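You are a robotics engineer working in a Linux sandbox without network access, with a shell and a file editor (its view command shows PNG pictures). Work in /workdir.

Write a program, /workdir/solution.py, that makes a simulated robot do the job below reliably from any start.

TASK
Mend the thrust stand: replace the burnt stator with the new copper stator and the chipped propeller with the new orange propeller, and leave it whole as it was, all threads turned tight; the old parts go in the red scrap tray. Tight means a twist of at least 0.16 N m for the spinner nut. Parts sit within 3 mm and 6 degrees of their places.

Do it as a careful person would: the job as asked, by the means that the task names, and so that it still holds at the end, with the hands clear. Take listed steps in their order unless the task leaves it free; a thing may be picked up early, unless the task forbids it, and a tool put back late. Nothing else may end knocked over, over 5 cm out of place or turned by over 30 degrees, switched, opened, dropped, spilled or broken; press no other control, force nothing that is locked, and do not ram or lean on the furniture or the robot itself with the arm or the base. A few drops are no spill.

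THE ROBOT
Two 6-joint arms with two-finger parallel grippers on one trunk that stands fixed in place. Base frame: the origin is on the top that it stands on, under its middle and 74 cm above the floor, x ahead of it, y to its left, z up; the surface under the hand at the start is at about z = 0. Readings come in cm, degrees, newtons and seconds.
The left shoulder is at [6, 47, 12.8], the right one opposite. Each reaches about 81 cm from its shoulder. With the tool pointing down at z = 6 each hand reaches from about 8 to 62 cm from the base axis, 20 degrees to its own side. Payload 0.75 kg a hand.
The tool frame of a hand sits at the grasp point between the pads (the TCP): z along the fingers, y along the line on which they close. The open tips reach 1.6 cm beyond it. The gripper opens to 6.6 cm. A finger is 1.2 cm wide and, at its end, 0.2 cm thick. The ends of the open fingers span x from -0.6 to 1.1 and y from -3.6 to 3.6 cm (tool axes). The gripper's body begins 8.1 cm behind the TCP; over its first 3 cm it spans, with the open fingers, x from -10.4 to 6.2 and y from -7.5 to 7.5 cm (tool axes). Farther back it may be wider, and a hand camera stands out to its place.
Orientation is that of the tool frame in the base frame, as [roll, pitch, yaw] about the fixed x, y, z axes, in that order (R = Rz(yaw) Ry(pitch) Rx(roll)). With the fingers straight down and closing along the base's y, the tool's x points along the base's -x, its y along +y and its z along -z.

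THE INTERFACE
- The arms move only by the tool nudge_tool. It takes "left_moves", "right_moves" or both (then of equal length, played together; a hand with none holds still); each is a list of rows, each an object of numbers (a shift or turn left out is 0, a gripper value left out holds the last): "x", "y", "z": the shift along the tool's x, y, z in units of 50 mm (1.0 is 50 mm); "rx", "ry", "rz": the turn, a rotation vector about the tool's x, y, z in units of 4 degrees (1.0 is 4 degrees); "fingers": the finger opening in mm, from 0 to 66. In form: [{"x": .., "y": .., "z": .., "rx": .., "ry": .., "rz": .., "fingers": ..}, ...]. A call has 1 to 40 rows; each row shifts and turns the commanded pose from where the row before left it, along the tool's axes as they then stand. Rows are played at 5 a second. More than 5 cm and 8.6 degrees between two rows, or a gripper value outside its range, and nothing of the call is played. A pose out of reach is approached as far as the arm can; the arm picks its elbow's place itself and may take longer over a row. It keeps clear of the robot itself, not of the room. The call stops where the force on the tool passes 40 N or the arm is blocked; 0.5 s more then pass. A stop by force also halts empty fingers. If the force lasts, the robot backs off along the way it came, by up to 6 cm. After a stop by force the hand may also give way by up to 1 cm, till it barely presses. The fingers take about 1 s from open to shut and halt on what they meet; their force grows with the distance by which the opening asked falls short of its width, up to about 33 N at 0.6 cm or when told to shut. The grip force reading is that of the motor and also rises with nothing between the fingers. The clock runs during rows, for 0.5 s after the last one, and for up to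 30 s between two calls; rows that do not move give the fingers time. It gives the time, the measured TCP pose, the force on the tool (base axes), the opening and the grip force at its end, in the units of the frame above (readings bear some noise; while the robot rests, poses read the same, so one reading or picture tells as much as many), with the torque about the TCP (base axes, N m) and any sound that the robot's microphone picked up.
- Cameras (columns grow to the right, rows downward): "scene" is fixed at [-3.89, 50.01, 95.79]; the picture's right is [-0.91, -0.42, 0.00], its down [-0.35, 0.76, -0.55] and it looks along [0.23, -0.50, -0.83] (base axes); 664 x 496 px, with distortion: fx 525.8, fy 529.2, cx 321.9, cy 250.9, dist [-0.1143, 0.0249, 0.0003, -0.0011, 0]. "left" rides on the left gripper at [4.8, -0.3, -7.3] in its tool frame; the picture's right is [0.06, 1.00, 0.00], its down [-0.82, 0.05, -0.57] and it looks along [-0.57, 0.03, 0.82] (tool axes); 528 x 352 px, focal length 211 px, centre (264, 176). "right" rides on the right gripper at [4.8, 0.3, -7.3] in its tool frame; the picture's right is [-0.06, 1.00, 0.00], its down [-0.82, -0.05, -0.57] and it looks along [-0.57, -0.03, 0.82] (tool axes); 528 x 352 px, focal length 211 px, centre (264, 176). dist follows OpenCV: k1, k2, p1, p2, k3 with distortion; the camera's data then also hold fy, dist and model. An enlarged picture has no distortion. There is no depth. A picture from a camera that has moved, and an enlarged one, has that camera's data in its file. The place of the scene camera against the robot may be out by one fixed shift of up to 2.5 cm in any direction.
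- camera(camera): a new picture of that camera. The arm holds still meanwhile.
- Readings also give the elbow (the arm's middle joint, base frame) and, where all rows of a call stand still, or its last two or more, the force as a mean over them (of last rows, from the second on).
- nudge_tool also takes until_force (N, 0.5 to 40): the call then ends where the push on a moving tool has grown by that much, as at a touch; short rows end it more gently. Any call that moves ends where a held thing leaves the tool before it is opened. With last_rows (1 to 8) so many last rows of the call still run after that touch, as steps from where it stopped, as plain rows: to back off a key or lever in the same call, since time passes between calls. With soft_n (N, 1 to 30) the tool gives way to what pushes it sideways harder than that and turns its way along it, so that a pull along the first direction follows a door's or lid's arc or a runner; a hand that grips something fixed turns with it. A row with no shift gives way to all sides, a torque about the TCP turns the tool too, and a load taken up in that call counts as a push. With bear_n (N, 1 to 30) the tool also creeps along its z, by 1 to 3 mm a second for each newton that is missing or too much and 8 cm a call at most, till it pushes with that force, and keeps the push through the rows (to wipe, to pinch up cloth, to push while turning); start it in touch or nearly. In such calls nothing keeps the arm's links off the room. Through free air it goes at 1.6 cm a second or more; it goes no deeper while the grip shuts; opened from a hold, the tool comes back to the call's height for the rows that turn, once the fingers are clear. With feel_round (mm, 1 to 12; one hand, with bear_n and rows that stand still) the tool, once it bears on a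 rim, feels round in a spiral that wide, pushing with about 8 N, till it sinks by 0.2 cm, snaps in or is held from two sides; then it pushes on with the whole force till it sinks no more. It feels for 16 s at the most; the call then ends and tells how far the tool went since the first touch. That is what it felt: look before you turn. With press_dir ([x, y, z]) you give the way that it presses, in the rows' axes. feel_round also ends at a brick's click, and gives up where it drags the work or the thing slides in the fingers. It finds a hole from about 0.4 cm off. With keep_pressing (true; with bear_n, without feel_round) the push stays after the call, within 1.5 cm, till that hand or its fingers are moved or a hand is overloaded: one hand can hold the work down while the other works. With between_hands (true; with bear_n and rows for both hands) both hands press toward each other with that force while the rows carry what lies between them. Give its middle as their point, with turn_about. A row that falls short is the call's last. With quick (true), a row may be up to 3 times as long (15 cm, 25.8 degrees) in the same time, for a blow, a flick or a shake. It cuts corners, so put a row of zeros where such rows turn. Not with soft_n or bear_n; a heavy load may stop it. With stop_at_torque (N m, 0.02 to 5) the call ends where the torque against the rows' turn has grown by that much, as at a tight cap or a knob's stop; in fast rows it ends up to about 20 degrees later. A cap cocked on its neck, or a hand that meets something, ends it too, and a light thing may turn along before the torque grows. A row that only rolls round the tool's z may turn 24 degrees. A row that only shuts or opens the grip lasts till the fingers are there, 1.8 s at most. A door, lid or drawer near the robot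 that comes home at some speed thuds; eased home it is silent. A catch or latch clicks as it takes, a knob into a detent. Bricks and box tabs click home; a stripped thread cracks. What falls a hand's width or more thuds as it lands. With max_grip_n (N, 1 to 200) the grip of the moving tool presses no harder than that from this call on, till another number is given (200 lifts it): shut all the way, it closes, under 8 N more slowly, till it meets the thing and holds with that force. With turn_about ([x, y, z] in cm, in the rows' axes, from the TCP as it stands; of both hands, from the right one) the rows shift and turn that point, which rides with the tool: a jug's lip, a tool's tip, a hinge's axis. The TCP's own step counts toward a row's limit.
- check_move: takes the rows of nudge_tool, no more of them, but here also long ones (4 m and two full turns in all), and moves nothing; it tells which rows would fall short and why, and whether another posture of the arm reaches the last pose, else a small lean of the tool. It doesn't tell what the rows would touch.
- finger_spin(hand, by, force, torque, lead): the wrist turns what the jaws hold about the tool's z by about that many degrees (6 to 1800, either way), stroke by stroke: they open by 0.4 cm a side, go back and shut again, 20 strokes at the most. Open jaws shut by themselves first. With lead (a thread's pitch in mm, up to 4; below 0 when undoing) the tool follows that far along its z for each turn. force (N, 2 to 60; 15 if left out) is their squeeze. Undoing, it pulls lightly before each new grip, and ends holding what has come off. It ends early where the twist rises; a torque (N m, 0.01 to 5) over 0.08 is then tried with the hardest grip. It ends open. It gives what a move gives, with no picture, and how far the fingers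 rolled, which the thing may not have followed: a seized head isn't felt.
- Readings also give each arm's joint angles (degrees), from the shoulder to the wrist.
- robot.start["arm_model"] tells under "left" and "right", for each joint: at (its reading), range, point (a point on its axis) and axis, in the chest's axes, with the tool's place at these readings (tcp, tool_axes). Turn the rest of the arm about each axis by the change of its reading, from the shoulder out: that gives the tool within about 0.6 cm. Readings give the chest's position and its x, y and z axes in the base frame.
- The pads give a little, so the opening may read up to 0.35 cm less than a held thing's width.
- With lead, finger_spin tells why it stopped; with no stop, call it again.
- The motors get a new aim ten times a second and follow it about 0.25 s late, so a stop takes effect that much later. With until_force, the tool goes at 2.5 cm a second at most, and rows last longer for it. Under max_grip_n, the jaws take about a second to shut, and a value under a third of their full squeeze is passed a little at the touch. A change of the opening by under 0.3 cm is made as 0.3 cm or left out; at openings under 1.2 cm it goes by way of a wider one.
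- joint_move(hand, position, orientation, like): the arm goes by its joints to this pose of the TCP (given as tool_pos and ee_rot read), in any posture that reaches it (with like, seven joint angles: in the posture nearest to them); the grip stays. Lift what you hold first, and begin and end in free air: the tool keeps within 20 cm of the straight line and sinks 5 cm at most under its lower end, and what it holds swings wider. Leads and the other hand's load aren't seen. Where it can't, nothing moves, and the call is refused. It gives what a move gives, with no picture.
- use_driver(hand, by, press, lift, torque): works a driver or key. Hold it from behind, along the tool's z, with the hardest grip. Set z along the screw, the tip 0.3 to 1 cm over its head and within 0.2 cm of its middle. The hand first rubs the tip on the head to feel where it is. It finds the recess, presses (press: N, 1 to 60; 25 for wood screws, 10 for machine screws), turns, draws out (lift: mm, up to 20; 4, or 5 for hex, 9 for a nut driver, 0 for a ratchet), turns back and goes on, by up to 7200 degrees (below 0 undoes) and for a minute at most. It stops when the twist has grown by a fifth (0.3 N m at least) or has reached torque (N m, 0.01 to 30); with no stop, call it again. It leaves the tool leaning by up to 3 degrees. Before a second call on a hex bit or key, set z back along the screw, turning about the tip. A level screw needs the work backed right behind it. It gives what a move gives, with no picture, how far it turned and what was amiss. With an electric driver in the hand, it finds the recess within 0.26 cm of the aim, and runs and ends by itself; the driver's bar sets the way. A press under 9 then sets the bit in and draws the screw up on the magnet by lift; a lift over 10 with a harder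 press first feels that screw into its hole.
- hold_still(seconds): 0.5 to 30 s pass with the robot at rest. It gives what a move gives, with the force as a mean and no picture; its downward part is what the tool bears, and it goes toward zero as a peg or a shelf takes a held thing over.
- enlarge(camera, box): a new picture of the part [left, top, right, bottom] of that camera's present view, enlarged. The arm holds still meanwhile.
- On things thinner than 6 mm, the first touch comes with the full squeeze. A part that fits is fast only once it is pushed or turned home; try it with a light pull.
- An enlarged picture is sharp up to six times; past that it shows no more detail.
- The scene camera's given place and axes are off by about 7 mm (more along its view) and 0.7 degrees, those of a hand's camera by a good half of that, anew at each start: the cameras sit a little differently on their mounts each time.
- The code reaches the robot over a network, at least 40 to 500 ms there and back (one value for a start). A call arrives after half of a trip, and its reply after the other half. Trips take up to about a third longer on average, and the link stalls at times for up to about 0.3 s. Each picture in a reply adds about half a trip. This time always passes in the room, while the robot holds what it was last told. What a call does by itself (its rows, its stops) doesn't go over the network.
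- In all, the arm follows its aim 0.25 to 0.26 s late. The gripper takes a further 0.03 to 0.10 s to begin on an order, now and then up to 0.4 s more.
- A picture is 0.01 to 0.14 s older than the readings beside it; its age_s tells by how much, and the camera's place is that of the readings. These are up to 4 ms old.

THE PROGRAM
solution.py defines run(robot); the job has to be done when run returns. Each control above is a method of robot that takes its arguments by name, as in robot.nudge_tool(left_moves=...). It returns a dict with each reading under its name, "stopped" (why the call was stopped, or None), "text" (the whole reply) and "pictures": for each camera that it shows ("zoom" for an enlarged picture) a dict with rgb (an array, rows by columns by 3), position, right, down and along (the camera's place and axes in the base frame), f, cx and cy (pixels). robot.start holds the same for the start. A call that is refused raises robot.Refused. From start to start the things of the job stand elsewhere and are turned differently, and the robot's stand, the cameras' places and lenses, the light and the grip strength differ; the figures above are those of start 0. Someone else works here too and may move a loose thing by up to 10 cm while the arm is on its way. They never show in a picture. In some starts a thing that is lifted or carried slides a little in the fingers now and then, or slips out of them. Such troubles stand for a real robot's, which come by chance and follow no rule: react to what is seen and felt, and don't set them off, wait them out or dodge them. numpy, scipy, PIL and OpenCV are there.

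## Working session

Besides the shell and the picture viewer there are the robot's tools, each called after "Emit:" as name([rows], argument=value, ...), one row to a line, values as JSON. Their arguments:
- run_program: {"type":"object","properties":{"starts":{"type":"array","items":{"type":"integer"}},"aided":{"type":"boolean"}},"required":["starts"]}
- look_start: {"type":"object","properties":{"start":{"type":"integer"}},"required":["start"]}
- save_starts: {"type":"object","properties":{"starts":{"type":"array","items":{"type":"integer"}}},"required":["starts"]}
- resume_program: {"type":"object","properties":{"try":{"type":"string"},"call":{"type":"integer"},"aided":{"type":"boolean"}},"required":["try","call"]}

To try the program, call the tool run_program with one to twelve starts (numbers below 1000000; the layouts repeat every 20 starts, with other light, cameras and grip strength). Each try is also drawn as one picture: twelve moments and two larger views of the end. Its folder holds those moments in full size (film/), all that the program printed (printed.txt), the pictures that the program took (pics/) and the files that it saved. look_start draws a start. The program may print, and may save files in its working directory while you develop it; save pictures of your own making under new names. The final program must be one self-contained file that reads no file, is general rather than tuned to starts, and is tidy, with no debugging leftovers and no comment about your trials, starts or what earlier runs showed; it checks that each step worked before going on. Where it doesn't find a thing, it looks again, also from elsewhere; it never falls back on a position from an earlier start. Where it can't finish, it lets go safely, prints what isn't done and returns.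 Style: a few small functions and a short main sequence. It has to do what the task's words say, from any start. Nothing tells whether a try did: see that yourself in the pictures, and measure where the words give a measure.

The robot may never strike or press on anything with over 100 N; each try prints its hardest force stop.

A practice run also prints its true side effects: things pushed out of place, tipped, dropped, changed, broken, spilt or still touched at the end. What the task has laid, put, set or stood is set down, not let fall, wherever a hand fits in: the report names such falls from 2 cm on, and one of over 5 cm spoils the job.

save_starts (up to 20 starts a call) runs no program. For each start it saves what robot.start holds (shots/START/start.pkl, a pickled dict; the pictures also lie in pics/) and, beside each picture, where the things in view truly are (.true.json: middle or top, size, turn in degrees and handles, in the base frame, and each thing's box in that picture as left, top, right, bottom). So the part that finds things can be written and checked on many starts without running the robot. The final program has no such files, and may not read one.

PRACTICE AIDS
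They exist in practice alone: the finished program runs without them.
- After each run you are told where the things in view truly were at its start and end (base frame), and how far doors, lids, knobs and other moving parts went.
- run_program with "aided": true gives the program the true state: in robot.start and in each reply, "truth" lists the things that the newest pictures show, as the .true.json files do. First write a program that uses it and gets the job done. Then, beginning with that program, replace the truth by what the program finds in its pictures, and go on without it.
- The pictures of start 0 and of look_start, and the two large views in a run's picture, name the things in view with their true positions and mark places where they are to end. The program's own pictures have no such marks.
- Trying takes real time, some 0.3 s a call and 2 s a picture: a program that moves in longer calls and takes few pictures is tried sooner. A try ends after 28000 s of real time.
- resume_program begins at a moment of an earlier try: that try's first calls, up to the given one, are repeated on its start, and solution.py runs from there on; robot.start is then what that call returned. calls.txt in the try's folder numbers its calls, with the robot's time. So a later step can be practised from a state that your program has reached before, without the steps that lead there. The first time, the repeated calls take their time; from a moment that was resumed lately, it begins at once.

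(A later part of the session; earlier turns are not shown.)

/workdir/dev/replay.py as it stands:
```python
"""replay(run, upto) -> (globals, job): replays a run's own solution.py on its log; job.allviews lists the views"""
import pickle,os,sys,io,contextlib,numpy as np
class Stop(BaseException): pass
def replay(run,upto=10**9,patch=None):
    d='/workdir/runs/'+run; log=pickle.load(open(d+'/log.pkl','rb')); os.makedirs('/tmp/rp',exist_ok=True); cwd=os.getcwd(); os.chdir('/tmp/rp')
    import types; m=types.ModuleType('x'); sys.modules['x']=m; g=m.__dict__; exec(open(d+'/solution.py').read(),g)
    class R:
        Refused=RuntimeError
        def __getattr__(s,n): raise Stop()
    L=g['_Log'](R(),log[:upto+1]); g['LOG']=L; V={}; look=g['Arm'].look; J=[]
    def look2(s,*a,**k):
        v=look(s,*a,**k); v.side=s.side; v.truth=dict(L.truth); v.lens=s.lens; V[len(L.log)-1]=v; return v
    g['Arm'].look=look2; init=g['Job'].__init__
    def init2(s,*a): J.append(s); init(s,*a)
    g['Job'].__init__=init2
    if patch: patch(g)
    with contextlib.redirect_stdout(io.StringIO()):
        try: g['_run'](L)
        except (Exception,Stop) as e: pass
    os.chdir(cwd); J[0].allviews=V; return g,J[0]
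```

```bash
cd /workdir; cat src/c_bench.py
```

```text
# ---------------------------------------------------------------- the bench

CELL = 0.5
GRID = np.dstack(np.meshgrid(np.arange(-30, 72, CELL), np.arange(-72, 72, CELL), indexing="ij"))
SCAN_LINES = (25, 18, 31)  # how far to its own side each hand passes over the table
LEANS, SIDEWAYS = (0, 10, -10, 20, -20, 30, -30, 40), (65, -65, 80, -80, 90, -90)  # of the fingers on a part
VIEWPOINTS = [(0, 0, 28), (60, 20, 24), (120, 0, 22), (0, 30, 24),  # turn, lean and distance of the looks at the plate
              (-60, 20, 24), (-120, 0, 22), (0, -12, 22), (0, 0, 20)]


def open_table(view):
    return patches(view.table, max(4000, view.table.sum() / 5))


def mosaic(views, z, mask=open_table):
    """The cells of the map, taken to lie at height z, that fall in a mask of any view."""
    cells = np.dstack([GRID, np.full(GRID.shape[:2], z)])
    return np.any([view.shows(mask(view), cells) for view in views], axis=0)


def depth_in(mask):
    return CELL * cv2.distanceTransform(mask.astype(np.uint8), cv2.DIST_L2, 5)


def hull_of(mask):
    return cv2.fillConvexPoly(np.zeros(mask.shape, np.uint8), cv2.convexHull(cv2.findNonZero(mask.astype(np.uint8))), 1)


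def covered(pose, half, cells=GRID):
    """The cells of the map under a rectangle."""
    return (abs((cells - pose[:2, 3]) @ pose[:2, :2]) < half[:2]).all(-1)


def matches(views, colour, z, half, taken=False, within=True):
    """Yields (score, pose) for discs or rectangles full of a colour and with bare ground round them, best first."""
    coloured = mosaic(views, z, lambda view: colour(view.rgb) & ~morph(view.table, cv2.MORPH_DILATE, 3))
    tray_or_plate = lambda rgb: morph((red(rgb) | blue(rgb)) & ~colour(rgb), cv2.MORPH_OPEN, 5)
    ground = mosaic(views, z, lambda view: view.table | tray_or_plate(view.rgb))
    votes = np.where(ground | taken, -1.0, coloured)
    disc, cells, scores = half[0] == half[1], GRID[:81, :81] - GRID[40, 40], []
    yaws = [0] if disc else range(-90, 90, 2)
    for yaw in yaws:
        shape = lambda half: norm(cells, axis=-1) < half[0] if disc else covered(turned(yaw), half, cells)
        core, wide = shape(half + 0.1), shape(half + 2.2)
        scores.append(cv2.filter2D(votes, -1, core / core.sum() - 0.5 * (wide ^ core) / (wide ^ core).sum()))
    best, turn = np.max(scores, axis=0) * within, np.argmax(scores, axis=0)
    while best.max() > 0.4:
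        cell = np.unravel_index(best.argmax(), best.shape)
        pose = frame((*GRID[cell], 0), (0, 0, yaws[turn[cell]]))
        yield best[cell], pose
        best[covered(pose, half + 2)] = 0


def best_match(groups, colour, half):
    """The pose of the plate or the tray in the group of views that shows it best, or None."""
    found = [next(matches(views, colour, half[2], half), (0, None)) for views in groups]
    score, pose = max(found, key=lambda match: match[0])
    return pose if score > 0.6 else None


def clearance(T, gap, balls):
    """How far the hand at a pose stays from obstacles, which are given as balls (x, y, z, radius)."""
    x, y, z = carry(inv(T), balls[:, :3]).T
    up, wide = TIP[2] - z, np.clip(TIP[2] - z, 0, 9)
    fingers = [x - 0.8 - 0.25 * wide, -0.2 - 0.37 * wide - x, abs(y) - gap / 2 - 0.2 - 0.44 * wide, -up]
    body = [x - 7, -10.4 - x, abs(y) - 7.5, 7.5 - up]
    return (norm(np.maximum([fingers, body], 0), axis=1).min(0) - balls[:, 3]).min()


class Bench:
    """What is known of the table and of the things on it, and the arm that is at work."""

    def __init__(self, robot):
        self.arms = [Arm(robot, "left"), Arm(robot, "right")]
        self.arm = self.stand = self.tray = None
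        self.blocked = self.tall = None  # the cells of the map under things, and those under or behind tall ones
        self.places = {}
        self.tried = Counter()  # how often each grasp has been chosen in the present step
        self.seen = {}  # the stand's pose as each arm has last seen it from close by

    def use(self, arm):
        for other in self.arms:
            if other is not arm:
                other.park()
        self.arm = arm
        return arm

    def nearest(self, pose):
        return min(self.arms, key=lambda arm: norm(arm.shoulder - pose[:3, 3]))

    def seat(self, part):
        return self.stand @ frame((0, 0, part.seat), (0, 0, 90 if part.blade else 0))

    def on_shaft(self, pose):
        return apart(pose, self.stand) < 1.0 and pose[2, 3] > 6 and upright(pose)

    def as_seen(self, pose):
        """A pose on the stand, shifted by what the arm at work has seen of the shaft."""
        return self.seen[self.arm] @ inv(self.stand) @ pose

    # the first look round

    def scan(self, arm, side):
        """Views of an arm's half of the table, from high up."""
        views = []
        for x, lean in ((41, 0), (30, 0), (19, 0), (8, 0), (-3, 0), (-3, -20)):
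            arm.travel(arm.gate(tool_at((x, side * arm.sign, 30), 0, lean)))
            if arm.fingers_seen < 0.93 and not arm.plate_views:
                arm.find_fingers()
            views.append(arm.look())
        arm.park()
        return views

    def calibrate(self, arm, loose):
        """Looks at the stand's plate from all round, to learn the arm's errors; begins anew if too few views fit."""
        stand, corners = self.stand, PLATE * list(product((-1, 1), repeat=3))
        for aside, enough in ((0, 6), (25, 6), (-25, 5)):
            self.stand, arm.error, arm.plate_views = stand, np.zeros(15), []
            for turn, lean, distance in VIEWPOINTS:
                yaw = heading(stand[:3, 3] - arm.shoulder) + aside + turn
                with suppress(Stuck):
                    arm.travel(arm.gate(tool_at(self.stand[:3, 3], yaw, lean) @ frame((0, 0, -distance))))
                view = arm.look(carry(self.stand, corners), 1.5 if arm.plate_views else 6)
                seen = None if arm.plate_views else best_match([[view]], blue, PLATE)
                self.stand = arm.calibrate(view, self.stand if seen is None else seen, self.stand, loose)
            if len(arm.plate_views) >= enough:
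                return
        raise Failed("the %s hand does not see the stand well enough" % arm.side)

    def explore(self):
        """Finds the stand, the tray and the new parts, and maps what else is in the way."""
        for side in SCAN_LINES:
            scans = {arm: self.scan(arm, side) for arm in self.arms}
            self.stand, self.tray = best_match(scans.values(), blue, PLATE), best_match(scans.values(), red, TRAY)
            if self.stand is not None and self.tray is not None:
                break
        else:
            raise Failed("the stand or the tray is not to be seen")
        first, views = self.nearest(self.stand), sum(scans.values(), [])
        for arm in sorted(self.arms, key=lambda arm: arm is not first):
            self.calibrate(self.use(arm), arm is first)
            self.seen[arm] = self.stand
            for view in scans[arm]:
                view.pose = arm.camera_at(view.q)
        self.find_tray(views)
        self.draw_map(views)
        self.places = {part: self.seat(part) for part in (NUT, WASHER, OLD_PROP, HUB, BELL, OLD_STATOR)}
        for part in (NEW_PROP, NEW_STATOR):
            self.find(part, views)
            self.blocked &= ~covered(self.places[part], part.half + 1.5)

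    def find_tray(self, views):
        tray = best_match([views], red, TRAY)
        self.tray = self.tray if tray is None else tray

    def low(self):
        return covered(self.stand, PLATE + 2) | covered(self.tray, TRAY + 2)

    def draw_map(self, views):
        """Notes where the table is not free. All that is wide counts as tall, but for the plate and the tray."""
        self.blocked = morph(~mosaic(views, 0), cv2.MORPH_OPEN, 3)
        self.tall = depth_in((depth_in(self.blocked) < 5) | self.low()) < 6.5
        for arm in self.arms:
            arm.edge = np.percentile(arm.sign * GRID[~self.blocked][:, 1], 99.5)
            arm.tall = GRID[::2, ::2][(self.tall & (norm(GRID - arm.shoulder[:2], axis=-1) > 22))[::2, ::2]]

    # looking for a part

    def taken(self, but):
        """The cells of the map under all parts but one."""
        return np.any([covered(pose, part.half + 0.5) for part, pose in self.places.items() if part is not but], axis=0)

    def sightings(self, part, views, near=None):
        """Poses at which the views show something like a part that is no other thing, likeliest first."""
        taken = self.taken(part) | (covered(self.tray, TRAY + 0.5) & (part.colour is red))
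        within = (depth_in(self.tall) < 3) & (depth_in(hull_of(~self.blocked)) > 4)
        found = islice(matches(views, part.colour, part.height / 2, part.half, taken, within), 12)
        far = lambda pose: near is not None and apart(pose, near) > 12
        return [pose for _, pose in sorted(found, key=lambda match: 0.3 * far(match[1]) - match[0])]

    def inspect(self, part, pose, span, depth=0.7, tilt=0.0, least=0.35):
        """Where a close look finds a part near a pose, or None."""
        view = self.arm.look_at(part, pose, span + 0.5)
        if not (upright(pose) or part.domed or unit(carry(inv(pose), view.pose[:3, 3]))[2] > 0.3):  # its top is hidden
            return None
        pose = view.recognise(part, pose, span, depth, tilt if upright(pose) else 4.0, least)
        if pose is not None and upright(pose) and part.marks and not (part.blade and self.arm.part):
            view = self.arm.look(part.spine(pose), 2) if part.blade else view
            pose = pose @ turned(view.twist(part, pose))
        return pose

    def across(self, part, pose):
        """The turn of the camera that lays a part's blades across the picture."""
        return (heading(pose[:3, 0]) - heading(pose[:3, 3] - self.arm.shoulder)) % 180 - 90 if part.blade else 0

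    def overlook(self, point, turn, height=CRUISE):
        """Takes the camera over a point as far as it can, facing outward but for a turn, and leaning back if near."""
        arm = self.arm
        tips = point[0], arm.sign * min(arm.sign * point[1], arm.edge - 12), height
        gates = [arm.gate(tool_at(tips, heading(point - arm.shoulder) + turn, lean)) for lean in (0, -10, -20, -30)]
        gate = min(gates, key=lambda gate: max(2, carry(inv(gate), point)[0]))
        high = arm.gate(gate, height=OVER)
        arm.fingers(6.6)
        with suppress(Stuck):
            arm.travel(high if arm.brushes([high, gate]) else gate)

    def confirm(self, part, guess):
        """Looks from above whether a part is near a guess or has just left it, and if so notes its place."""
        arm = self.use(self.nearest(guess))
        for _ in range(2):
            self.overlook(guess[:3, 3], self.across(part, guess))
            for pose in self.close_looks(part, guess):
                if pose is not None and not self.taken(part)[norm(GRID - pose[:2, 3], axis=-1) < CELL].all():
                    self.places[part] = pose
                    return True
            last, guess = guess, next(iter(self.sightings(part, [arm.look()], guess)), guess)
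            if not 1 < apart(last, guess) < 12:
                break
        return False

    def confirm_on_shaft(self, part):
        """Looks whether a part sits on the shaft, at its seat or on a ledge, and if so notes its place."""
        for z in (part.seat, *part.ledges):
            place = raised(self.seat(part), z - part.seat)
            pose = self.inspect(part, self.as_seen(place), 0.5, 0.5, least=0.25)
            if pose is not None and (abs(pose - self.as_seen(place))[:3, 3] < [0.3, 0.3, 0.6]).all():
                self.places[part] = place @ turned(heading(pose[:3, 0]) - heading(place[:3, 0]))
                return True
        return False

    def confirm_hanging(self):
        """Looks by the outline of its cap whether the bell hangs askew on the shaft, and if so notes its place."""
        point = carry(self.as_seen(self.stand), (0, 0, SHAFT_TOP - 5))
        view = self.arm.look([point + [0, 0, 3]], 5)
        pose, misfit = view.fit_hull(BELL, patches(green(view.rgb), 1000), BELL_CAP, point, 1.5, (20, 80))
        if misfit < 50:
            self.places[BELL] = pose
        return misfit < 50

    def tumbled(self, part, guess):
        """Where its silhouette shows a part on its side near a guess, or the bell whichever way up; else None.

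        Of two flat ends the upper one counts as the top, and so does the bell's open end unless it is turned down."""
        view = self.arm.look_at(part, guess, 3.5)
        ground = raised(guess, PLATE[2] * covered(self.stand, PLATE, guess[:2, 3]))[:3, 3]
        tilts, limit = ((-5, 185), 150) if part is BELL else ((87, 93), 300)
        pose, misfit = view.fit_hull(part, silhouette(view.rgb, part.flanks), part.hull, ground, 0.1, tilts)
        if misfit > limit:
            return None
        if part is NUT:  # it mirrors the table, so only its edges tell which way it points
            ground[:2] = carry(pose, (0, 0, NUT.height / 2))[:2]
            ways = (raised(NUT.resting(ground, yaw, 100), -0.35) for yaw in range(0, 360, 10))
            pose, score = max((view.locate(NUT.outline, way, 0.7, 0.2, 4.0) for way in ways), key=lambda fit: fit[1])
            return pose if score > 0.24 else None
        return pose if pose[2, 2] > 0.5 * (part is BELL) else part.flipped(pose)

    def close_looks(self, part, guess):
        """Yields where one look after another finds a part near a guess, or None."""
        if part is BELL:
            yield self.inspect(BELL, guess, 3.0, tilt=4.0, least=0.45)
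            yield self.tumbled(BELL, guess)
        yield self.inspect(part, guess, 1.6)
        yield self.inspect(part, guess, 3.0)
        if part.flanks and part is not BELL:
            yield self.tumbled(part, guess)

    def find(self, part, views):
        """Finds a part in these views, or else in new ones of the whole table."""
        for side in (*SCAN_LINES, None):
            if any(self.confirm(part, guess) for guess in self.sightings(part, views, self.places.get(part))[:5]):
                return
            if side:
                views = sum((self.scan(self.use(arm), side) for arm in self.arms), [])
                self.blocked &= ~mosaic(views, 0)
        raise Failed("the %s is not to be found" % part.name)

    def search_shaft(self, part):
        """Looks from three sides whether a part is on the shaft, and if so notes its place."""
        self.use(self.nearest(self.stand))
        for turn in (0, 40, -40):
            self.overlook(self.seat(part)[:3, 3], self.across(part, self.seat(part)) + turn)
            if self.confirm_on_shaft(part) or (part is BELL and self.confirm_hanging()):
                return True
        return False

    def find_again(self, part):
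        """Finds a part that has left its place, looking first where the hand is."""
        tips, views = carry(self.arm.pose(), TIP), []
        last = frame(tips * [1, 1, 0])
        at_shaft = apart(last, self.stand) < 6
        self.arm.fingers(part.width + 1.6)
        self.arm.move(raised(self.arm.pose(), max(0, (SHAFT_TOP + 2 if at_shaft else 5) - tips[2])), 1.0)
        if at_shaft and self.search_shaft(part):
            return
        self.places[part] = last
        inward = (self.arm.shoulder - tips) * [1, 1, 0]
        for back, turn in ((np.clip(norm(inward) - 15, 0, 14), 0), (0, 45), (0, -45)):
            self.overlook(last[:3, 3] + back * unit(inward), turn, OVER - 2)
            views.append(self.arm.look())
        self.find(part, views)

    def sight_shaft(self, top=None):
        """Notes where the arm at work sees the shaft and the part on top of the stack; tells whether it does."""
        rims = SHAFT_RIMS + [(r, z + self.places[top][2, 3], arc) for r, z, arc in top.rims] if top else SHAFT_RIMS
        view = self.arm.look(carry(self.stand, rim_outline(rims, np.ones(3))[0]), 1.0)
        stand, score = view.locate(lambda eye: rim_outline(rims, eye), self.stand, 0.6, 0)
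        sure = score > (0.25 if top else 0.45)
        if sure:
            self.seen[self.arm] = stand
        return sure

    # choosing places and grasps

    def free_spot(self, part):
        """A place on the table for a part: roomy, near the stand and well within reach."""
        taken = self.blocked | covered(self.stand, PLATE + [0, 1.5, 0]) | covered(self.tray, TRAY) | self.taken(part)
        cost = np.maximum(0, 7 + part.blade - depth_in(~taken)) ** 2 + 0.1 * norm(GRID - self.stand[:2, 3], axis=-1)
        cost += np.maximum(0, 17 - norm(GRID[:, :, None] - POLE[:12, :2], axis=-1).min(-1))
        cost += 0.5 * np.maximum(0, 12 - depth_in(~self.tall))
        carrier = self.arm if self.arm.part else self.nearest(self.places[part])
        taker = self.nearest(self.tray if part in (OLD_PROP, OLD_STATOR) else self.stand)
        for arm, farthest in ((taker, 49), (carrier, 54)):
            distance = norm(GRID - arm.shoulder[:2], axis=-1)
            cost += abs(distance - np.clip(distance, 25, farthest))
        return frame((*GRID[np.unravel_index(cost.argmin(), cost.shape)], 0))

    def tray_spot(self, part):
        side = 1 if self.tray[:3, 0] @ (self.stand - self.tray)[:3, 3] > 0 else -1
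        return self.tray @ frame(((3 if part.blade else -2.5) * side, 0, TRAY_FLOOR), (0, 0, 90))

    def still_free(self, spot):
        """Looks from above whether something has been moved onto a spot, or the tray away from under it."""
        view = self.arm.look()
        if spot[2, 3] > 0:
            gone = mosaic([view], TRAY[2]) & covered(self.tray, TRAY - 1.5)
            if gone.any():
                self.find_tray([view])
            return not gone.any()
        clear_of_fingers = np.arange(len(view.rgb))[:, None] < len(view.rgb) / 4
        taken = mosaic([view], 0, lambda view: ~view.table & clear_of_fingers) & covered(spot, np.array([4, 4]))
        taken = morph(taken, cv2.MORPH_OPEN, 3)
        self.blocked |= taken
        return not taken.any()

    def obstacles(self, but):
        """All that a hand must keep clear of but one part, as balls (x, y, z, radius)."""
        heights = np.where(self.low(), 3, np.minimum(1 + np.where(self.tall, 8, 3) * depth_in(self.blocked), 30))
        tops = np.dstack([GRID, heights, 0 * heights])[::2, ::2][self.blocked[::2, ::2]]
        balls = [tops, np.c_[POLE, np.full(len(POLE), 2.3)]]
        for part, pose in self.places.items():
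            spine = part.spine(pose) - [0, 0, part.width / 4]
            if part is not but and self.on_shaft(pose) and self.on_shaft(self.places[but]):
                spine = spine[norm(spine[:, :2] - pose[:2, 3], axis=1) > 1.5] - [0, 0, 1]
            if part is not but:
                balls.append(np.c_[spine, np.full(len(spine), part.width / 2 + 0.2)])
        return np.vstack(balls)

    def strain(self, arm, part, pose, grasp, balls):
        """How awkward a grasp on a part is at a pose: joints near their ends, things or the arm's foot close by."""
        T, out = pose @ grasp, unit((pose[:3, 3] - arm.shoulder) * [1, 1, 0])
        off_shaft = out * (part is not NUT) + [0, 0, SHAFT_TOP + 0.8 - pose[2, 3]]
        above = frame(off_shaft if self.on_shaft(pose) else (0, 0, part.height + 2))
        joints = [arm.reach(T), arm.reach(above @ T)]
        if any(q is None for q in joints) or carry(T, BODY)[:, 2].min() < 1:
            return np.inf
        cramped = max(0, 15 - np.minimum(joints - LOW, HIGH - joints).min())
        balls = balls if self.on_shaft(pose) else np.vstack([balls, COLUMN + [*self.stand[:3, 3], 0]])
        tight = max(0, 2.5 - clearance(T, part.width + 1.6, balls))
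        inward = max(0, 19.5 - 4 * max(0, -T[:3, 0] @ out) ** 4 - norm((carry(T, (0, 0, -7.5)) - arm.shoulder)[:2]))
        return 0.15 * cramped + tight ** 2 + inward ** 2 + 100 * T[2, 1] ** 2 + 0.01 * norm(pose[:3, 3] - arm.shoulder)

    def best_turn(self, arm, part, goal, grasp, balls):
        """The least strain at a goal, and the goal turned for that as far as the part's looks allow."""
        step = 360 // part.fold if part.blade or (part.fold and self.on_shaft(goal)) else 30
        goals = [goal @ turned(turn) for turn in range(0, 360, step)]
        strains = [self.strain(arm, part, pose, grasp, balls) + 0.2 * (pose is not goals[0]) for pose in goals]
        return min(strains), goals[np.argmin(strains)]

    def plan(self, part, goal, arms):
        """The best arm and grasp (in the part's frame) to take a part to a goal; None if there is none."""
        balls, least, best = self.obstacles(part), np.inf, None
        yaws = (0, 180, 30, 210, -30, 150) if part.blade else range(0, 360, 30)
        standing, lying = (LEANS[:1], SIDEWAYS[:4]) if part.domed else (LEANS, SIDEWAYS)
        for yaw, lean, arm in product(yaws, lying if goal[2, 2] < 0.5 else standing, arms):
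            tips = (0, 0, part.grip + 0.54 * np.sin(np.radians(abs(lean))))
            grasp = tool_at(tips, yaw, lean) @ frame((0.15 * part.domed, 0, part.width / 6 * (lean in SIDEWAYS)))
            cost = 0.08 * abs(lean) + 0.15 * max(0, lean - 20) + 0.5 * self.tried[lean, arm, yaw] ** 2
            cost += 0.6 * part.blade * (yaw % 180 != 0) + self.strain(arm, part, self.places[part], grasp, balls)
            if cost < least:
                cost += self.best_turn(arm, part, goal, grasp, balls)[0]
            if cost < least:
                least, best, chosen = cost, (arm, grasp), (lean, arm, yaw)
        self.tried.update([chosen] if best else [])
        return best
```

```bash
cd /workdir; cat src/d_job.py
```

```text
# ---------------------------------------------------------------- the job

STROKE = 150  # the wrist turns the nut between this angle and its opposite
TWIST = 0.2  # N m at which it stops tightening; the stop comes a little later, so the nut ends tighter
MEETING = (38, 0, 42)  # where one hand passes a part to the other
TRIES = [(0, 0, 0)] * 2 + [(0.13 * np.cos(a), 0.13 * np.sin(a), 0) for a in np.radians([0, 120, 240, 60, 180, 300])]


class Job(Bench):
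    """The handling of the parts."""

    tight_at = np.inf  # the height at which the nut was seen when it was tight

    # taking a part

    def approach(self, part, grasp):
        """Brings the open fingers round a part, looking on the way whether it is still there."""
        arm, pose = self.arm, self.places[part]
        arm.fingers(part.width + 1.6)
        if self.on_shaft(pose):
            arm.travel(raised(pose @ grasp, SHAFT_TOP + 0.3 - pose[2, 3]))
            self.sight_shaft(part)
            pose = self.as_seen(pose)
        else:
            for height, span in ((part.height + 1.5, 1.2), (0.6, 0.5)):
                arm.travel(raised(pose @ grasp, height))
                seen = self.inspect(part, pose, span, least=0.38 - 0.03 * sum(self.tried.values()))
                if seen is None and upright(pose):
                    raise Lost("the %s has been moved" % part.name)
                pose = pose if seen is None else seen
        arm.settle(pose @ grasp)
        if arm.reply[arm.side + "_force"][2] > 9:  # the fingertips bear on something
            arm.dip(0.1)
        arm.held = inv(arm.pose()) @ pose

    def check_hold(self):
        """Looks how the part sits in the fingers; tells whether it could be made out."""
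        for span in (0.7, 1.4):
            pose = self.inspect(self.arm.part, self.arm.load(), span, 0.9, 1.5)
            if pose is not None:
                self.arm.held = inv(self.arm.pose()) @ pose
                return True
        return False

    def lift(self):
        """Lifts the held part off the shaft or the table, and draws it out if it reaches under the arm's shoulder."""
        arm, pose = self.arm, self.arm.load()
        height = SHAFT_TOP + 0.8 - pose[2, 3] if self.on_shaft(pose) else 2.0
        arm.move(raised(arm.pose(), height), 0.5, free=False)
        nearest = min((arm.part.spine(pose) - arm.shoulder) * [1, 1, 0], key=norm)
        if norm(nearest) < SHOULDER:
            arm.move(frame(SHOULDER * unit(nearest) - nearest + [0, 0, 1.5]) @ arm.pose(), 1.0)
        self.check_hold()

    def pick(self, part, spot):
        """Takes a part in a way that suits the spot where it is to go; tells whether there is such a way."""
        if part is NUT and self.on_shaft(self.places[NUT]):
            self.unscrew()
        else:
            arms = [self.nearest(self.stand)] if part is NUT and spot == self.seat else self.arms
            plan = self.plan(part, spot(part), arms)
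            if plan is None:
                return False
            self.use(plan[0])
            self.approach(part, plan[1])
            self.arm.shut_on(part)
        self.lift()
        return True

    # putting it down

    def turned_goal(self, goal):
        arm = self.arm
        return self.best_turn(arm, arm.part, goal, inv(arm.held), self.obstacles(arm.part))[1]

    def let_go(self, pose):
        arm, part = self.arm, self.arm.part
        arm.fingers(part.width + 1.6)
        self.places[part] = pose
        arm.move(raised(arm.pose(), SHAFT_TOP + 0.3 - pose[2, 3] if self.on_shaft(pose) else part.height + 1.5), 1.0)

    def set_down(self, spot):
        """Sets the held part down on the table or in the tray, and checks that it lies there."""
        arm, part = self.arm, self.arm.part
        for _ in range(3):
            goal = self.turned_goal(spot(part))
            arm.travel(arm.gate(goal @ inv(arm.held) @ frame((-3, 0, 0))))
            if self.still_free(goal):
                break
        else:
            goal = self.turned_goal(spot(part))
        arm.travel(raised(goal, 4) @ inv(arm.held))
        self.check_hold()
        arm.settle(raised(goal, 0.05) @ inv(arm.held), 0.2, 0.5)
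        self.let_go(goal)
        pose = self.inspect(part, goal, 1.2)
        if pose is None:
            raise Lost("the %s does not lie where it was put" % part.name)
        self.places[part] = frame(pose[:3, 3] - goal[:3, 3]) @ goal
        return True

    def overturned(self, part):
        """Looks whether a part, just found, lies on its side, or is the bell and shows its rim in place of its cap."""
        pose = self.places[part]
        if part is not BELL:
            return pose[2, 2] < 0.5
        cap = self.arm.look_at(BELL, pose, 0.5).circles(green, pose, [2.4], BELL.height).mean()
        return pose[2, 3] < 5 and cap < 0.3

    def stand_up(self):
        """Sets the part that is held sideways on the rim of its foot, so that it tips upright when it is let go."""
        arm, part, grasp = self.arm, self.arm.part, inv(self.arm.held)
        tilt = np.degrees(np.arccos(-grasp[2, 2])) - 40
        grasp = part.resting((0, 0, 0.1), 0, tilt) @ turned(-heading(grasp[:3, 2])) @ grasp
        goal = self.best_turn(arm, part, self.free_spot(part), grasp, self.obstacles(part))[1]
        arm.travel(raised(goal @ grasp, 4))
        arm.settle(goal @ grasp, 0.2, 0.5)
        self.let_go(goal)

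    def turn_over(self):
        """Passes the overturned bell through the air to the other hand, which takes it by its cap."""
        giver, taker = sorted(self.arms, key=lambda arm: arm is not self.arm)
        slant = np.degrees(np.arccos(-giver.held[2, 2])) / 2  # at which both hands point down
        meeting = frame(MEETING - slant * np.array([0.27, 0, 0.17]), (-(90 + slant) * giver.sign, 0, 0))
        giver.travel(giver.easiest([meeting @ turned(turn) @ inv(giver.held) for turn in range(0, 360, 30)]))
        pose = BELL.flipped(giver.load())
        across = heading(inv(pose)[:3, :3] @ giver.pose()[:3, 1])
        grasp = inv(pose) @ taker.easiest([pose @ tool_at((0, 0, BELL.grip), across + turn) for turn in (0, 180)])
        self.arm = taker
        taker.fingers(6.6)
        for back, span in ((8, 2.5), (3, 1.2), (1, 0.6)):
            taker.travel(pose @ raised(grasp, back))
            seen = self.inspect(BELL, pose, span)
            pose = pose if seen is None else seen
        taker.move(pose @ grasp, 0.3)
        taker.held = inv(taker.pose()) @ pose
        taker.shut_on(BELL)
        giver.fingers(6.6)
        giver.move(giver.pose() @ frame((0, 0, -5)), 1.0)

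    def set_right(self, part):
        if not self.pick(part, self.places.get):
            raise Failed("the %s has tumbled to where it cannot be taken" % part.name)
        if part is BELL:
            self.turn_over()
        else:
            self.stand_up()

    # putting it on the shaft

    def over_shaft(self, goal):
        """Measures the held part against the shaft's tip and brings it right over that."""
        arm, high = self.arm, raised(goal, SHAFT_TOP + 0.8 - goal[2, 3])
        T = high @ inv(arm.held)
        inward = T[:3, 1] * np.sign(T[:3, 1] @ (arm.shoulder - T[:3, 3]))
        aside = inward * (arm.part.width / 2 + 0.9) - unit(T[:3, 0] * [1, 1, 0])
        for share in (1.0, 1.3, 1.6):
            with suppress(Stuck):
                arm.travel(frame(share * aside) @ high @ inv(arm.held))
            if self.check_hold() and self.sight_shaft():
                break
        arm.move(self.as_seen(high) @ inv(arm.held), 0.7)

    def enter(self, goal, z, offset):
        """Lowers the held part onto an end that it meets with its foot at z; tells whether it has gone over that."""
        arm, goal = self.arm, frame(offset) @ self.as_seen(goal)
        arm.settle(raised(goal, z + 0.35 - goal[2, 3]) @ inv(arm.held), 0.25, 0.06)
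        arm.dip(z - 1.2 - arm.load()[2, 3], free=False)
        return arm.load()[2, 3] < z - 0.6

    def run_down(self, goal):
        """Takes the held part over the shaft's tip and ledges and down to its seat; tells whether it has got there."""
        arm, part = self.arm, self.arm.part
        for z in (SHAFT_TOP - part.hollow, *part.ledges):
            if not any(self.enter(goal, z, offset) for offset in TRIES):
                return False
        for height, step in ((0.4, 0.4), (-0.2, 0.1)):
            if not arm.move(raised(self.as_seen(goal), height) @ inv(arm.held), step, free=False):
                break
        return (arm.load() - self.as_seen(goal))[2, 3] < 0.9

    def slide_on(self, spot):
        """Slides the held part down the shaft to its seat; tells whether it sits there, and turned as it should."""
        part = self.arm.part
        for _ in range(3):
            goal = self.turned_goal(spot(part))
            self.over_shaft(goal)
            if self.run_down(goal):
                break
            self.lift()
        else:
            return not self.set_down(self.free_spot)
        self.let_go(goal)
        if not self.confirm_on_shaft(part):
            self.find_again(part)
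        miss, period = inv(goal) @ self.places[part], 360 / (part.fold or 360)
        twist = (heading(miss[:3, 0]) + period / 2) % period - period / 2
        return abs(miss[2, 3]) < 0.1 and abs(twist) < 2.5 + sum(self.tried.values())

    # the nut

    def nut_grasp(self, pose, angle):
        """The tool's pose for the nut at a pose, with the wrist at an angle."""
        yaw = heading(pose[:3, 3] - self.arm.shoulder) - angle
        return tool_at(pose[:3, 3] + [0, 0, NUT.grip], yaw) @ frame((0.15, 0, 0))

    def grip_nut(self, guess, angle):
        """Takes a new grip on the nut on its thread, with the wrist at an angle; returns the nut's pose as seen."""
        arm = self.arm
        arm.fingers(NUT.width + 1.4)
        arm.roll(angle)
        pose = self.inspect(NUT, guess, 0.6, 0.6)
        pose = guess if pose is None else pose
        arm.settle(self.nut_grasp(pose, angle), 0.25, 0.1)
        arm.held = inv(arm.pose()) @ pose
        arm.shut_on(NUT)
        return pose

    def comes_off(self):
        """Tries the nut with a light pull."""
        start = self.arm.pose()
        self.arm.dip(1.2, free=False)
        if (self.arm.pose() - start)[2, 3] > 0.2:
            return True
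        self.arm.move(start, 0.5, free=False)
        return False

    def unscrew(self):
        """Turns the nut back, stroke by stroke, till it is free in the fingers."""
        arm, pose = self.use(self.nearest(self.stand)), self.places[NUT]
        arm.fingers(NUT.width + 1.4)
        arm.travel(raised(self.nut_grasp(pose, STROKE), NUT.height + 0.6))
        arm.move(raised(self.nut_grasp(pose, STROKE), 0.6), 1.0)
        for stroke in range(16):
            pose = self.grip_nut(pose, STROKE)
            self.tight_at = min(self.tight_at, pose[2, 3])
            arm.roll(-STROKE, 20 if stroke else 12)
            if max(pose[2, 3] - self.tight_at, stroke * PITCH * STROKE / 180) > 0.5 and self.comes_off():
                return
        raise Failed("the spinner nut does not come off")

    def start_thread(self, spot):
        """Sets the held nut on the shaft and turns it till its thread holds; tells whether it does."""
        arm, top = self.arm, raised(spot(NUT), THREAD_TOP - NUT.seat)
        for offset in TRIES[1:5]:
            goal = top @ turned(heading((self.nut_grasp(top, -STROKE) @ arm.held)[:3, 0]) - heading(top[:3, 0]))
            self.over_shaft(goal)
            self.enter(goal, SHAFT_TOP, offset)
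            arm.roll(STROKE, 12, stop_at_torque=TWIST)
            if not self.comes_off():
                self.places[NUT] = top
                return True
        return not self.set_down(self.free_spot)

    def screw_on(self, spot):
        """Runs the held nut down till the twist stops two strokes running; tells whether it is at its old height."""
        if not self.start_thread(spot):
            return False
        arm, pose, stops = self.arm, self.as_seen(self.places[NUT]), 0
        for _ in range(20):
            pose = self.grip_nut(pose, -STROKE)
            left = pose[2, 3] - self.tight_at
            angle, pace = (30, 4) if stops else (195, 5) if left < 0.2 else (2 * STROKE, 20)
            arm.roll(angle - STROKE, pace, stop_at_torque=TWIST)
            stops = stops + 1 if "torque" in (arm.reply["stopped"] or "") else 0
            if stops == 2:
                arm.fingers(NUT.width + 1.4)
                arm.move(raised(arm.pose(), NUT.height + 0.6), 1.0)
                return left < 0.25
        raise Failed("the spinner nut does not get tight")

    # whole steps

    def bring(self, part, spot, put):
        """Takes a part to its spot and puts it there, and does so anew if something goes wrong or it sits badly."""
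        self.tried.clear()
        lost = False
        for _ in range(10):
            try:
                self.unload()
                if lost:
                    self.find_again(part)
                    if self.overturned(part):
                        self.set_right(part)
                        continue
                lost = False
                if self.pick(part, spot):
                    if put(spot):
                        return
                elif spot != self.free_spot:
                    self.put_aside(part)
            except (Lost, Stuck) as trouble:
                print("Trying again:", trouble)
                lost = lost or isinstance(trouble, Lost)
        raise Failed("the %s cannot be brought to its place" % part.name)

    def put_aside(self, part):
        self.bring(part, self.free_spot, self.set_down)

    def scrap(self, part):
        self.bring(part, self.tray_spot, self.set_down)

    def mount(self, part):
        self.bring(part, self.seat, self.screw_on if part is NUT else self.slide_on)

    def unload(self):
        """Lets go safely of whatever is held."""
        for arm in self.arms:
            if arm.part and self.on_shaft(self.use(arm).load()) and arm.load()[2, 3] < SHAFT_TOP - arm.part.hollow:
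                self.let_go(arm.load())
            elif arm.part:
                self.set_down(self.free_spot if arm.held[2, 2] < -0.5 else self.places.get)

    def withdraw(self):
        with suppress(Lost):
            self.unload()
        for arm in self.arms:
            arm.park()


STEPS = [("put_aside", NUT), ("put_aside", WASHER), ("scrap", OLD_PROP),
         ("put_aside", HUB), ("put_aside", BELL), ("scrap", OLD_STATOR),
         ("mount", NEW_STATOR), ("mount", BELL), ("mount", HUB),
         ("mount", NEW_PROP), ("mount", WASHER), ("mount", NUT)]


def run(robot):
    job, steps = Job(robot), list(STEPS)
    try:
        job.explore()
        while steps:
            getattr(job, steps[0][0])(steps[0][1])
            steps.pop(0)
        print("The thrust stand is mended.")
    except (Failed, robot.Refused) as trouble:
        print("Stopped:", trouble)
        print("Not done:", "; ".join("%s the %s" % (action.replace("_", " "), part.name) for action, part in steps))
    try:
        job.withdraw()
    except (Failed, robot.Refused) as trouble:
        print("The hands could not be taken away:", trouble)
```

```bash
cd /workdir; sed -n 368,439p src/a_base.py; sed -n 1,48p src/b_arm.py
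```

```text
        xx, yy, xy = (gx * gx).sum(-1), (gy * gy).sum(-1), (gx * gy).sum(-1)
        around = xx + yy + 2 * cv2.GaussianBlur(xx + yy, (0, 0), 2 * sigma + 2) + 6
        return (1.6 * np.dstack([xx - yy, 2 * xy]) / around[..., None]).astype(np.float32)

    def agreement(self, field, curve, pose, shifts=np.zeros((1, 3))):
        """How well an outline at a pose follows the picture's edges, for each shift of it."""
        points = carry(pose, curve[0])
        t = unit(self.project(carry(pose, curve[0] + 0.01 * unit(curve[1]))) - self.project(points))
        expected = np.c_[t[:, 1] ** 2 - t[:, 0] ** 2, -2 * t[:, 0] * t[:, 1]]
        return (self.sample(self.project(points + shifts[:, None]), field) * expected).sum(-1).mean(1)

    def locate(self, outline, pose, span, depth=0.7, tilt=0.0):
        """The pose near a guess at which an outline fits best, and a score.

        It is sought span far sideways and depth far along the line of sight; tilt is how far it may well lean."""
        pixels = self.f / norm(pose[:3, 3] - self.pose[:3, 3])
        for step in (max(0.08 if depth else 0.03, span / 20), 0.025):
            curve = outline(carry(inv(pose), self.pose[:3, 3]))
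            middle = frame(curve[0].mean(0))
            sight = unit((pose @ middle - self.pose)[:3, 3])
            plane = pose if abs(sight @ pose[:3, 2]) > 0.6 else np.eye(4)
            axes = np.array([plane[:3, 0], plane[:3, 1], 3 * (depth > 0) * sight])
            field, across = self.edge_field(max(0.7, 0.45 * step * pixels)), np.arange(-span, span + 0.01, step)
            shifts = np.array(list(product(across, across, np.arange(-depth / 3, depth / 3 + 0.01, step)))) @ axes
            pose = frame(shifts[self.agreement(field, curve, pose, shifts).argmax()]) @ pose
            span, depth = 2 * step, min(depth, 0.45)
        moved = lambda x: frame(0.02 * x[:3] @ axes) @ pose @ middle @ frame(turn=(*x[3:] * tilt, 0)) @ inv(middle)
        cost = lambda x: 0.002 * x[3:] @ x[3:] - self.agreement(field, curve, moved(x))[0]
        options = dict(initial_simplex=np.eye(6, 5, -1), xatol=0.05)
        best = minimize(cost, np.zeros(5), method="Nelder-Mead", options=options)
        return moved(best.x), -best.fun

    def hull_misfit(self, pixels, points):
        """By how many cm the convex outline of points of the room misses that of some pixels, all round."""
        ways = np.array([np.cos(np.radians(np.arange(0, 360, 10))), np.sin(np.radians(np.arange(0, 360, 10)))])
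        miss = (self.project(points) @ ways).max(0) - (pixels @ ways).max(0)
        return miss * norm(points[0] - self.pose[:3, 3]) / self.f

    def circles(self, colour, pose, radii, z):
        """Where circles round a pose show a colour: the share of the radii, for each degree."""
        a = np.radians(np.arange(360))
        points = np.array([np.c_[r * np.cos(a), r * np.sin(a), z + 0 * a] for r in radii])
        return self.shows(colour(self.rgb), carry(pose, points)).mean(0)

    def twist(self, part, pose):
        """By how much a part is turned against a pose, as far as its looks tell."""
        angles = np.radians(np.arange(360))
        share = self.circles(part.colour, pose, part.marks, part.height - (0.55 if part.blade else 0.05))
        share *= np.cos(angles) ** 2 if part.blade else 1  # the fingers stand beside the blades
        return np.angle(share @ np.exp(1j * part.fold * angles), deg=True) / part.fold

    def recognise(self, part, pose, span, depth, tilt, least):
        """The pose of a part near a guess; None if its shape scores too low or its colour does not bear it out."""
        pose, score = self.locate(part.outline, pose, span, depth, tilt)
        coloured = self.circles(part.sheen or part.colour, pose, [part.face], part.height - 0.05).mean()
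        return pose if score > least and coloured > 0.25 else None

    def fit_hull(self, part, mask, rims, point, leeway, tilts):
        """The pose at which the convex outline of some rims of a part fits a mask, and how badly it does.

        It is sought between two tilts and over a point that is as high as its lowest one, give or take the leeway."""
        if not mask.any():
            return None, np.inf
        pixels, points = cv2.convexHull(cv2.findNonZero(mask.astype(np.uint8)))[:, 0], rim_outline(rims, np.ones(3))[0]
        posed = lambda x: part.resting(point + x[:3], *x[3:])
        misfit = lambda x: np.r_[20 * self.hull_misfit(pixels, carry(posed(x), points)), 5 * x[:3]]
        cap = lambda x, z: self.circles(green, posed(x), [2.45], z).mean() if part is BELL else 0
        bounds = [-3, -3, -leeway, -90, tilts[0]], [3, 3, leeway, 450, tilts[1]]
        fits = [least_squares(misfit, [0, 0, 0, yaw, tilt], bounds=bounds, loss="soft_l1")
                for yaw, tilt in product(range(0, 360, 60), np.linspace(*tilts, 7)[1::2])]
        best = min(fits, key=lambda fit: fit.cost - 200 * min(0.3, cap(fit.x, 3.1) - cap(fit.x, 0.1)))
        return posed(best.x), best.cost


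# ---------------------------------------------------------------- the arms

TIP = np.array([0.25, 0.0, 1.65])  # the middle between the fingertips, in the tool frame
BODY = list(product((-10.4, 6.2), (-7.5, 7.5), [-8.1]))  # the corners of the gripper's body
PLAY = np.array([0.13, 0.9, 0.4, 0.1, 0.17, 0.1])  # how far each joint trails its command
LOW, HIGH = np.array([-170, -70, 27, -120, 15, -168]), np.array([170, 66, 168, 120, 122, 168])
UPPER_ARM, UPRIGHT = 30.6, -11.3  # its length, and the shoulder's angle at which it stands straight up
SHOULDER = 12  # how far round the shoulder its housing may be in the way
CRUISE, OVER = 18.5, 31  # heights of the fingertips on their way, and where that passes tall things
POLE = np.array([(4.5 - 0.33 * z, 0, z) for z in range(9, 60, 2)])  # the middle of the robot's trunk


def tool_at(tips, yaw, lean=0.0):
    """The tool's pose with the fingertips at a point; the camera looks along yaw and the fingers lean that way."""
    return frame(tips, (0, 0, yaw)) @ frame(turn=(0, 180 - lean, 0)) @ frame(-TIP)


def rows_for(step):
    """The rows for a step of the tool: one, or as many as the limits of a row demand."""
    n = int(max(norm(step[:3, 3]) / 4.8, norm(turn_of(step)) / 8.3)) + 1
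    knots = [frame(step[:3, 3] * i / n, turn_of(step) * i / n) for i in range(n + 1)]
    steps = [inv(a) @ b for a, b in zip(knots, knots[1:])]
    return [dict(zip(("x", "y", "z", "rx", "ry", "rz"), np.r_[s[:3, 3] / 5, turn_of(s) / 4].tolist())) for s in steps]


def stated_pose(picture):
    return pose_of(picture["position"], picture["right"], picture["down"], picture["along"])


class Arm:
    """An arm with its camera. Its poses are true ones, as far as calibrate has found the errors of the readings."""

    def __init__(self, robot, side):
        self.robot, self.side, self.sign = robot, side, 1 if side == "left" else -1
        model, chest, used = robot.start["arm_model"][side], np.array(robot.start["chest position"]), [0, 1, 3, 4, 5, 6]
        self.zero, self.points = np.array(model["at"])[used], np.array(model["point"])[used] + chest
        self.axes, self.shoulder = unit(np.array(model["axis"])[used]), self.points[1]
        self.home = pose_of(model["tcp"] + chest, *model["tool_axes"])
        self.bias, self.bias_equations = np.zeros(3), [np.c_[0.3 * np.eye(3), np.zeros(3)]]
        self.read(robot.start)
        self.aim, self.way = self.q, np.zeros(6)
        self.mount = self.lens = inv(self.forward(self.q)[0]) @ stated_pose(robot.start["pictures"][side])
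        self.error, self.plate_views = np.zeros(15), []
        self.gains = balance(np.float32(robot.start["pictures"][side]["rgb"]))
        self.fingers_seen = 0.0  # the share of the fingers' outline that bears out the lens's pose on the hand
        self.edge = 0.0  # how far the table is known to reach on this arm's side; a wall may stand there
```

View /workdir/start0/pics/000_scene.png

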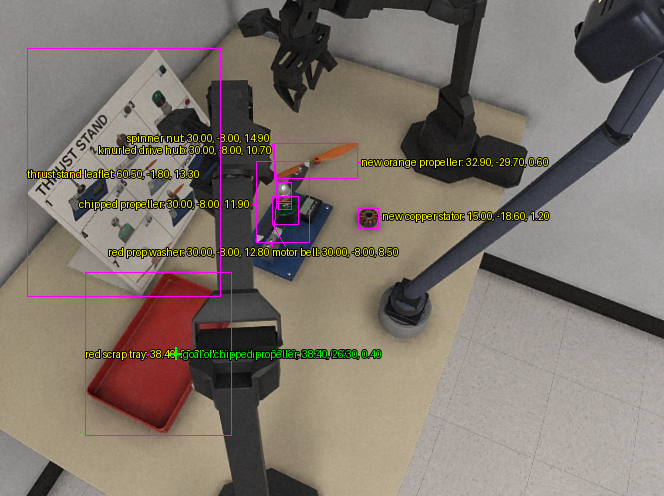

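```bash
cd /workdir; ls runs | tail -30; cat dev/drop5.py; cat dev/t_bell.py; cat dev/extract.py; grep -n "bell_patch" -A14 dev/final_v11.py | head -70
```

```text
051_start224
051_start225
051_start226
051_start227
051_start229
051_start232
051_start233
051_start237
052_start220
052_start221
052_start222
052_start224
052_start225
052_start226
052_start227
052_start229
052_start232
052_start234
053_start240
053_start241
053_start242
053_start243
053_start244
053_start245
053_start246
053_start247
053_start248
053_start249
053_start250
053_start251


# ---- dev: emulated slips of random parts at random moments of a carry ----
_trace(Job, 'turn_over', True); _trace(Job, 'overturned', extra=lambda s, r, *a: 'truth %s' % LOG.truth.get('motor bell'))
_follow, _S = Arm.follow, {}
def _follow2(self, path, free=True):
    if self.part and not _S:
        rng = np.random.default_rng(int(abs(self.error.sum() * 1e6)))
        _S.update(rng=rng, parts=list(rng.choice([NUT, WASHER, OLD_PROP, HUB, OLD_STATOR, NEW_PROP, NEW_STATOR, WASHER, HUB, NUT], 2, replace=False)))
    if self.part and self.part in _S['parts'] and free and len(path) > 3 and self.load()[2, 3] > 1.0:
        if _S['rng'].random() < 0.22:
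            k = int(_S['rng'].integers(1, len(path))); part = self.part; _S['parts'].remove(part)
            _follow(self, path[:k], False); where = self.load()[:3, 3].round(1)
            self.fingers(part.width + 1.6); self.robot.hold_still(seconds=1)
            raise Lost('emulated slip of the %s at %s' % (part.name, where))
    return _follow(self, path, free)
Arm.follow = _follow2


# ---- dev: emulated slips of the bell at random moments of a carry ----
_trace(Bench, 'confirm_hanging', extra=lambda s, r, *a: '%s truth %s' % (_fmt(s.places[BELL] @ frame((0, 0, 1.65))), LOG.truth.get('motor bell')))
_nudge, _B = Arm.nudge, {}
def _nudge2(self, rows, **k):
    if self.part and not _B:
        rng = np.random.default_rng(int(abs(self.error.sum() * 1e6))); _B.update(rng=rng, left=1, wait=rng.integers(3, 24), grip=None)
    if self.part is BELL and _B['left'] and len(rows) > 2 and (self.load()[2, 3] > 13.5 or (not _J[0].on_shaft(self.load()) and self.load()[2, 3] > 1.2)) and _J[0].step_no != _B['grip']:
        if _B['wait'] < len(rows):
            n = int(_B['wait']); _B.update(left=_B['left'] - 1, wait=_B['rng'].integers(3, 24), grip=_J[0].step_no); self.part = None
            rows = [dict(r) for r in rows[:n + 3]]; rows[n]['fingers'] = 66
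            _nudge(self, rows); self.aim, self.way = self.q, np.zeros(6); self.robot.hold_still(seconds=1)
            raise Lost('emulated slip at %s' % carry(self.pose(), TIP).round())
        _B['wait'] -= len(rows)
    return _nudge(self, rows, **k)
Arm.nudge = _nudge2
_J = []; _bring = Job.bring
def _bring2(self, part, spot, put):
    _J[:] = [self]; self.step_no = (part.name, spot.__name__)
    return _bring(self, part, spot, put)
Job.bring = _bring2

_trace(Job, 'set_right', True); _trace(Job, 'stand_up', True)
def _true(part):
    t = LOG.truth.get(part.name); return t and '%s yaw %s tilt %s' % (t['centre'], t.get('yaw'), t.get('tilt'))
_trace(Bench, 'tumbled', extra=lambda s, r, p, g: 'mid %s truth %s' % (None if r is None else carry(r, (0, 0, p.height / 2)), _true(p)))
import sys; sys.path.insert(0,'/workdir/dev')
from t_side import *
C=[c for c in sum(map(cases,sys.argv[1:]),[]) if 'bell' in c[2]]
with Pool(2) as p: R=p.map(fit,C)
for r in R: print(r[0],r[2],r[3])
mont([r[4] for r in R],'/tmp/m.png',5,[r[2] for r in R],0.55)
"""extract.py RUN...: the zooms of all `tumbled` calls with calibrated camera poses -> /tmp/side_RUN.pkl"""
import sys; sys.path.insert(0,'/workdir/dev')
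import re,os,pickle,numpy as np,time
from replay import replay
for run in sys.argv[1:]:
    t0=time.time(); lines=open('/workdir/runs/%s/out.txt'%run).read().split('\n')
    upto=max(int(l.split()[0]) for l in lines if re.match(r' *\d+ +calibrate',l))
    g,J=replay(run,upto); log=pickle.load(open('/workdir/runs/%s/log.pkl'%run,'rb')); out=[]; truth={}; want={}
    for l in lines:
        m=re.match(r' *(\d+) +tumbled (.*?) <\[([^\]]*)\]',l)
        if m: want[int(m[1])]=(m[2],np.array(m[3].split(),float))
    arms={a.side:a for a in J.arms}
    for k,e in enumerate(log):
        for t in e[2].get('truth',None) or []: truth[t['name']]=t
        if 'left_joint angles' in e[2]: last=e[2]
        if k in want:
            side=e[1]['camera']; a=arms[side]; pic=e[2]['pictures']['zoom']
            q=a.inverse(g['stated_pose'](pic)@np.linalg.inv(a.mount),np.delete(last[side+'_joint angles'],2))
            out.append((run,k,*want[k],pic,a.gains,a.camera_at(q),truth.get(want[k][0]),J.stand))
    pickle.dump(out,open('/tmp/side_%s.pkl'%run,'wb')); print(run,len(out),round(time.time()-t0),flush=True)
    del log,g,J
137:def bell_patch(rgb):
138-    """Of the dark or green patches of a picture, the one that holds the most green."""
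139-    cap, can = green(rgb), grey(rgb) & (rgb.max(-1) < 0.45 * np.percentile(rgb.max(-1), 70))
140-    mask = morph(morph(cap | can, cv2.MORPH_CLOSE, 5), cv2.MORPH_OPEN, 15)
141-    labels = cv2.connectedComponents(mask.astype(np.uint8))[1]
142-    return mask & (labels == np.bincount(labels[mask & cap], minlength=1).argmax())
143-
144-
145-def even(rgb):
146-    smooth = cv2.GaussianBlur(np.log(rgb + 12), (0, 0), 1.0)
147-    return np.hypot(*np.gradient(smooth, axis=(0, 1))).max(-1) < 0.025
148-
149-
150-def balance(rgb):
151-    """The gains that undo a camera's cast. They go by the table, the yellowest of the wide and light surfaces."""
--
979:            pose, misfit = view.fit_bell(bell_patch(view.rgb), BELL_CAP + BELL_FOOT, guess[:3, 3], 0.1, [25, 90, 155])
980-        if misfit < 150:
981-            self.places[BELL] = pose if pose[2, 2] > 0.5 else pose @ FLIP
982-        return misfit < 150
983-
984-    def find(self, part, views):
985-        """Finds a part in these views, or else in new ones of the whole table."""
986-        for side in (*SCAN_LINES, None):
987-            if any(self.confirm(part, guess) for guess in self.sightings(part, views, self.places.get(part))[:5]):
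988-                return
989-            if side:
990-                views = sum((self.scan(self.use(arm), side) for arm in self.arms), [])
991-                self.blocked &= ~mosaic(views, 0)
992-        raise Failed("the %s is not to be found" % part.name)
993-
```

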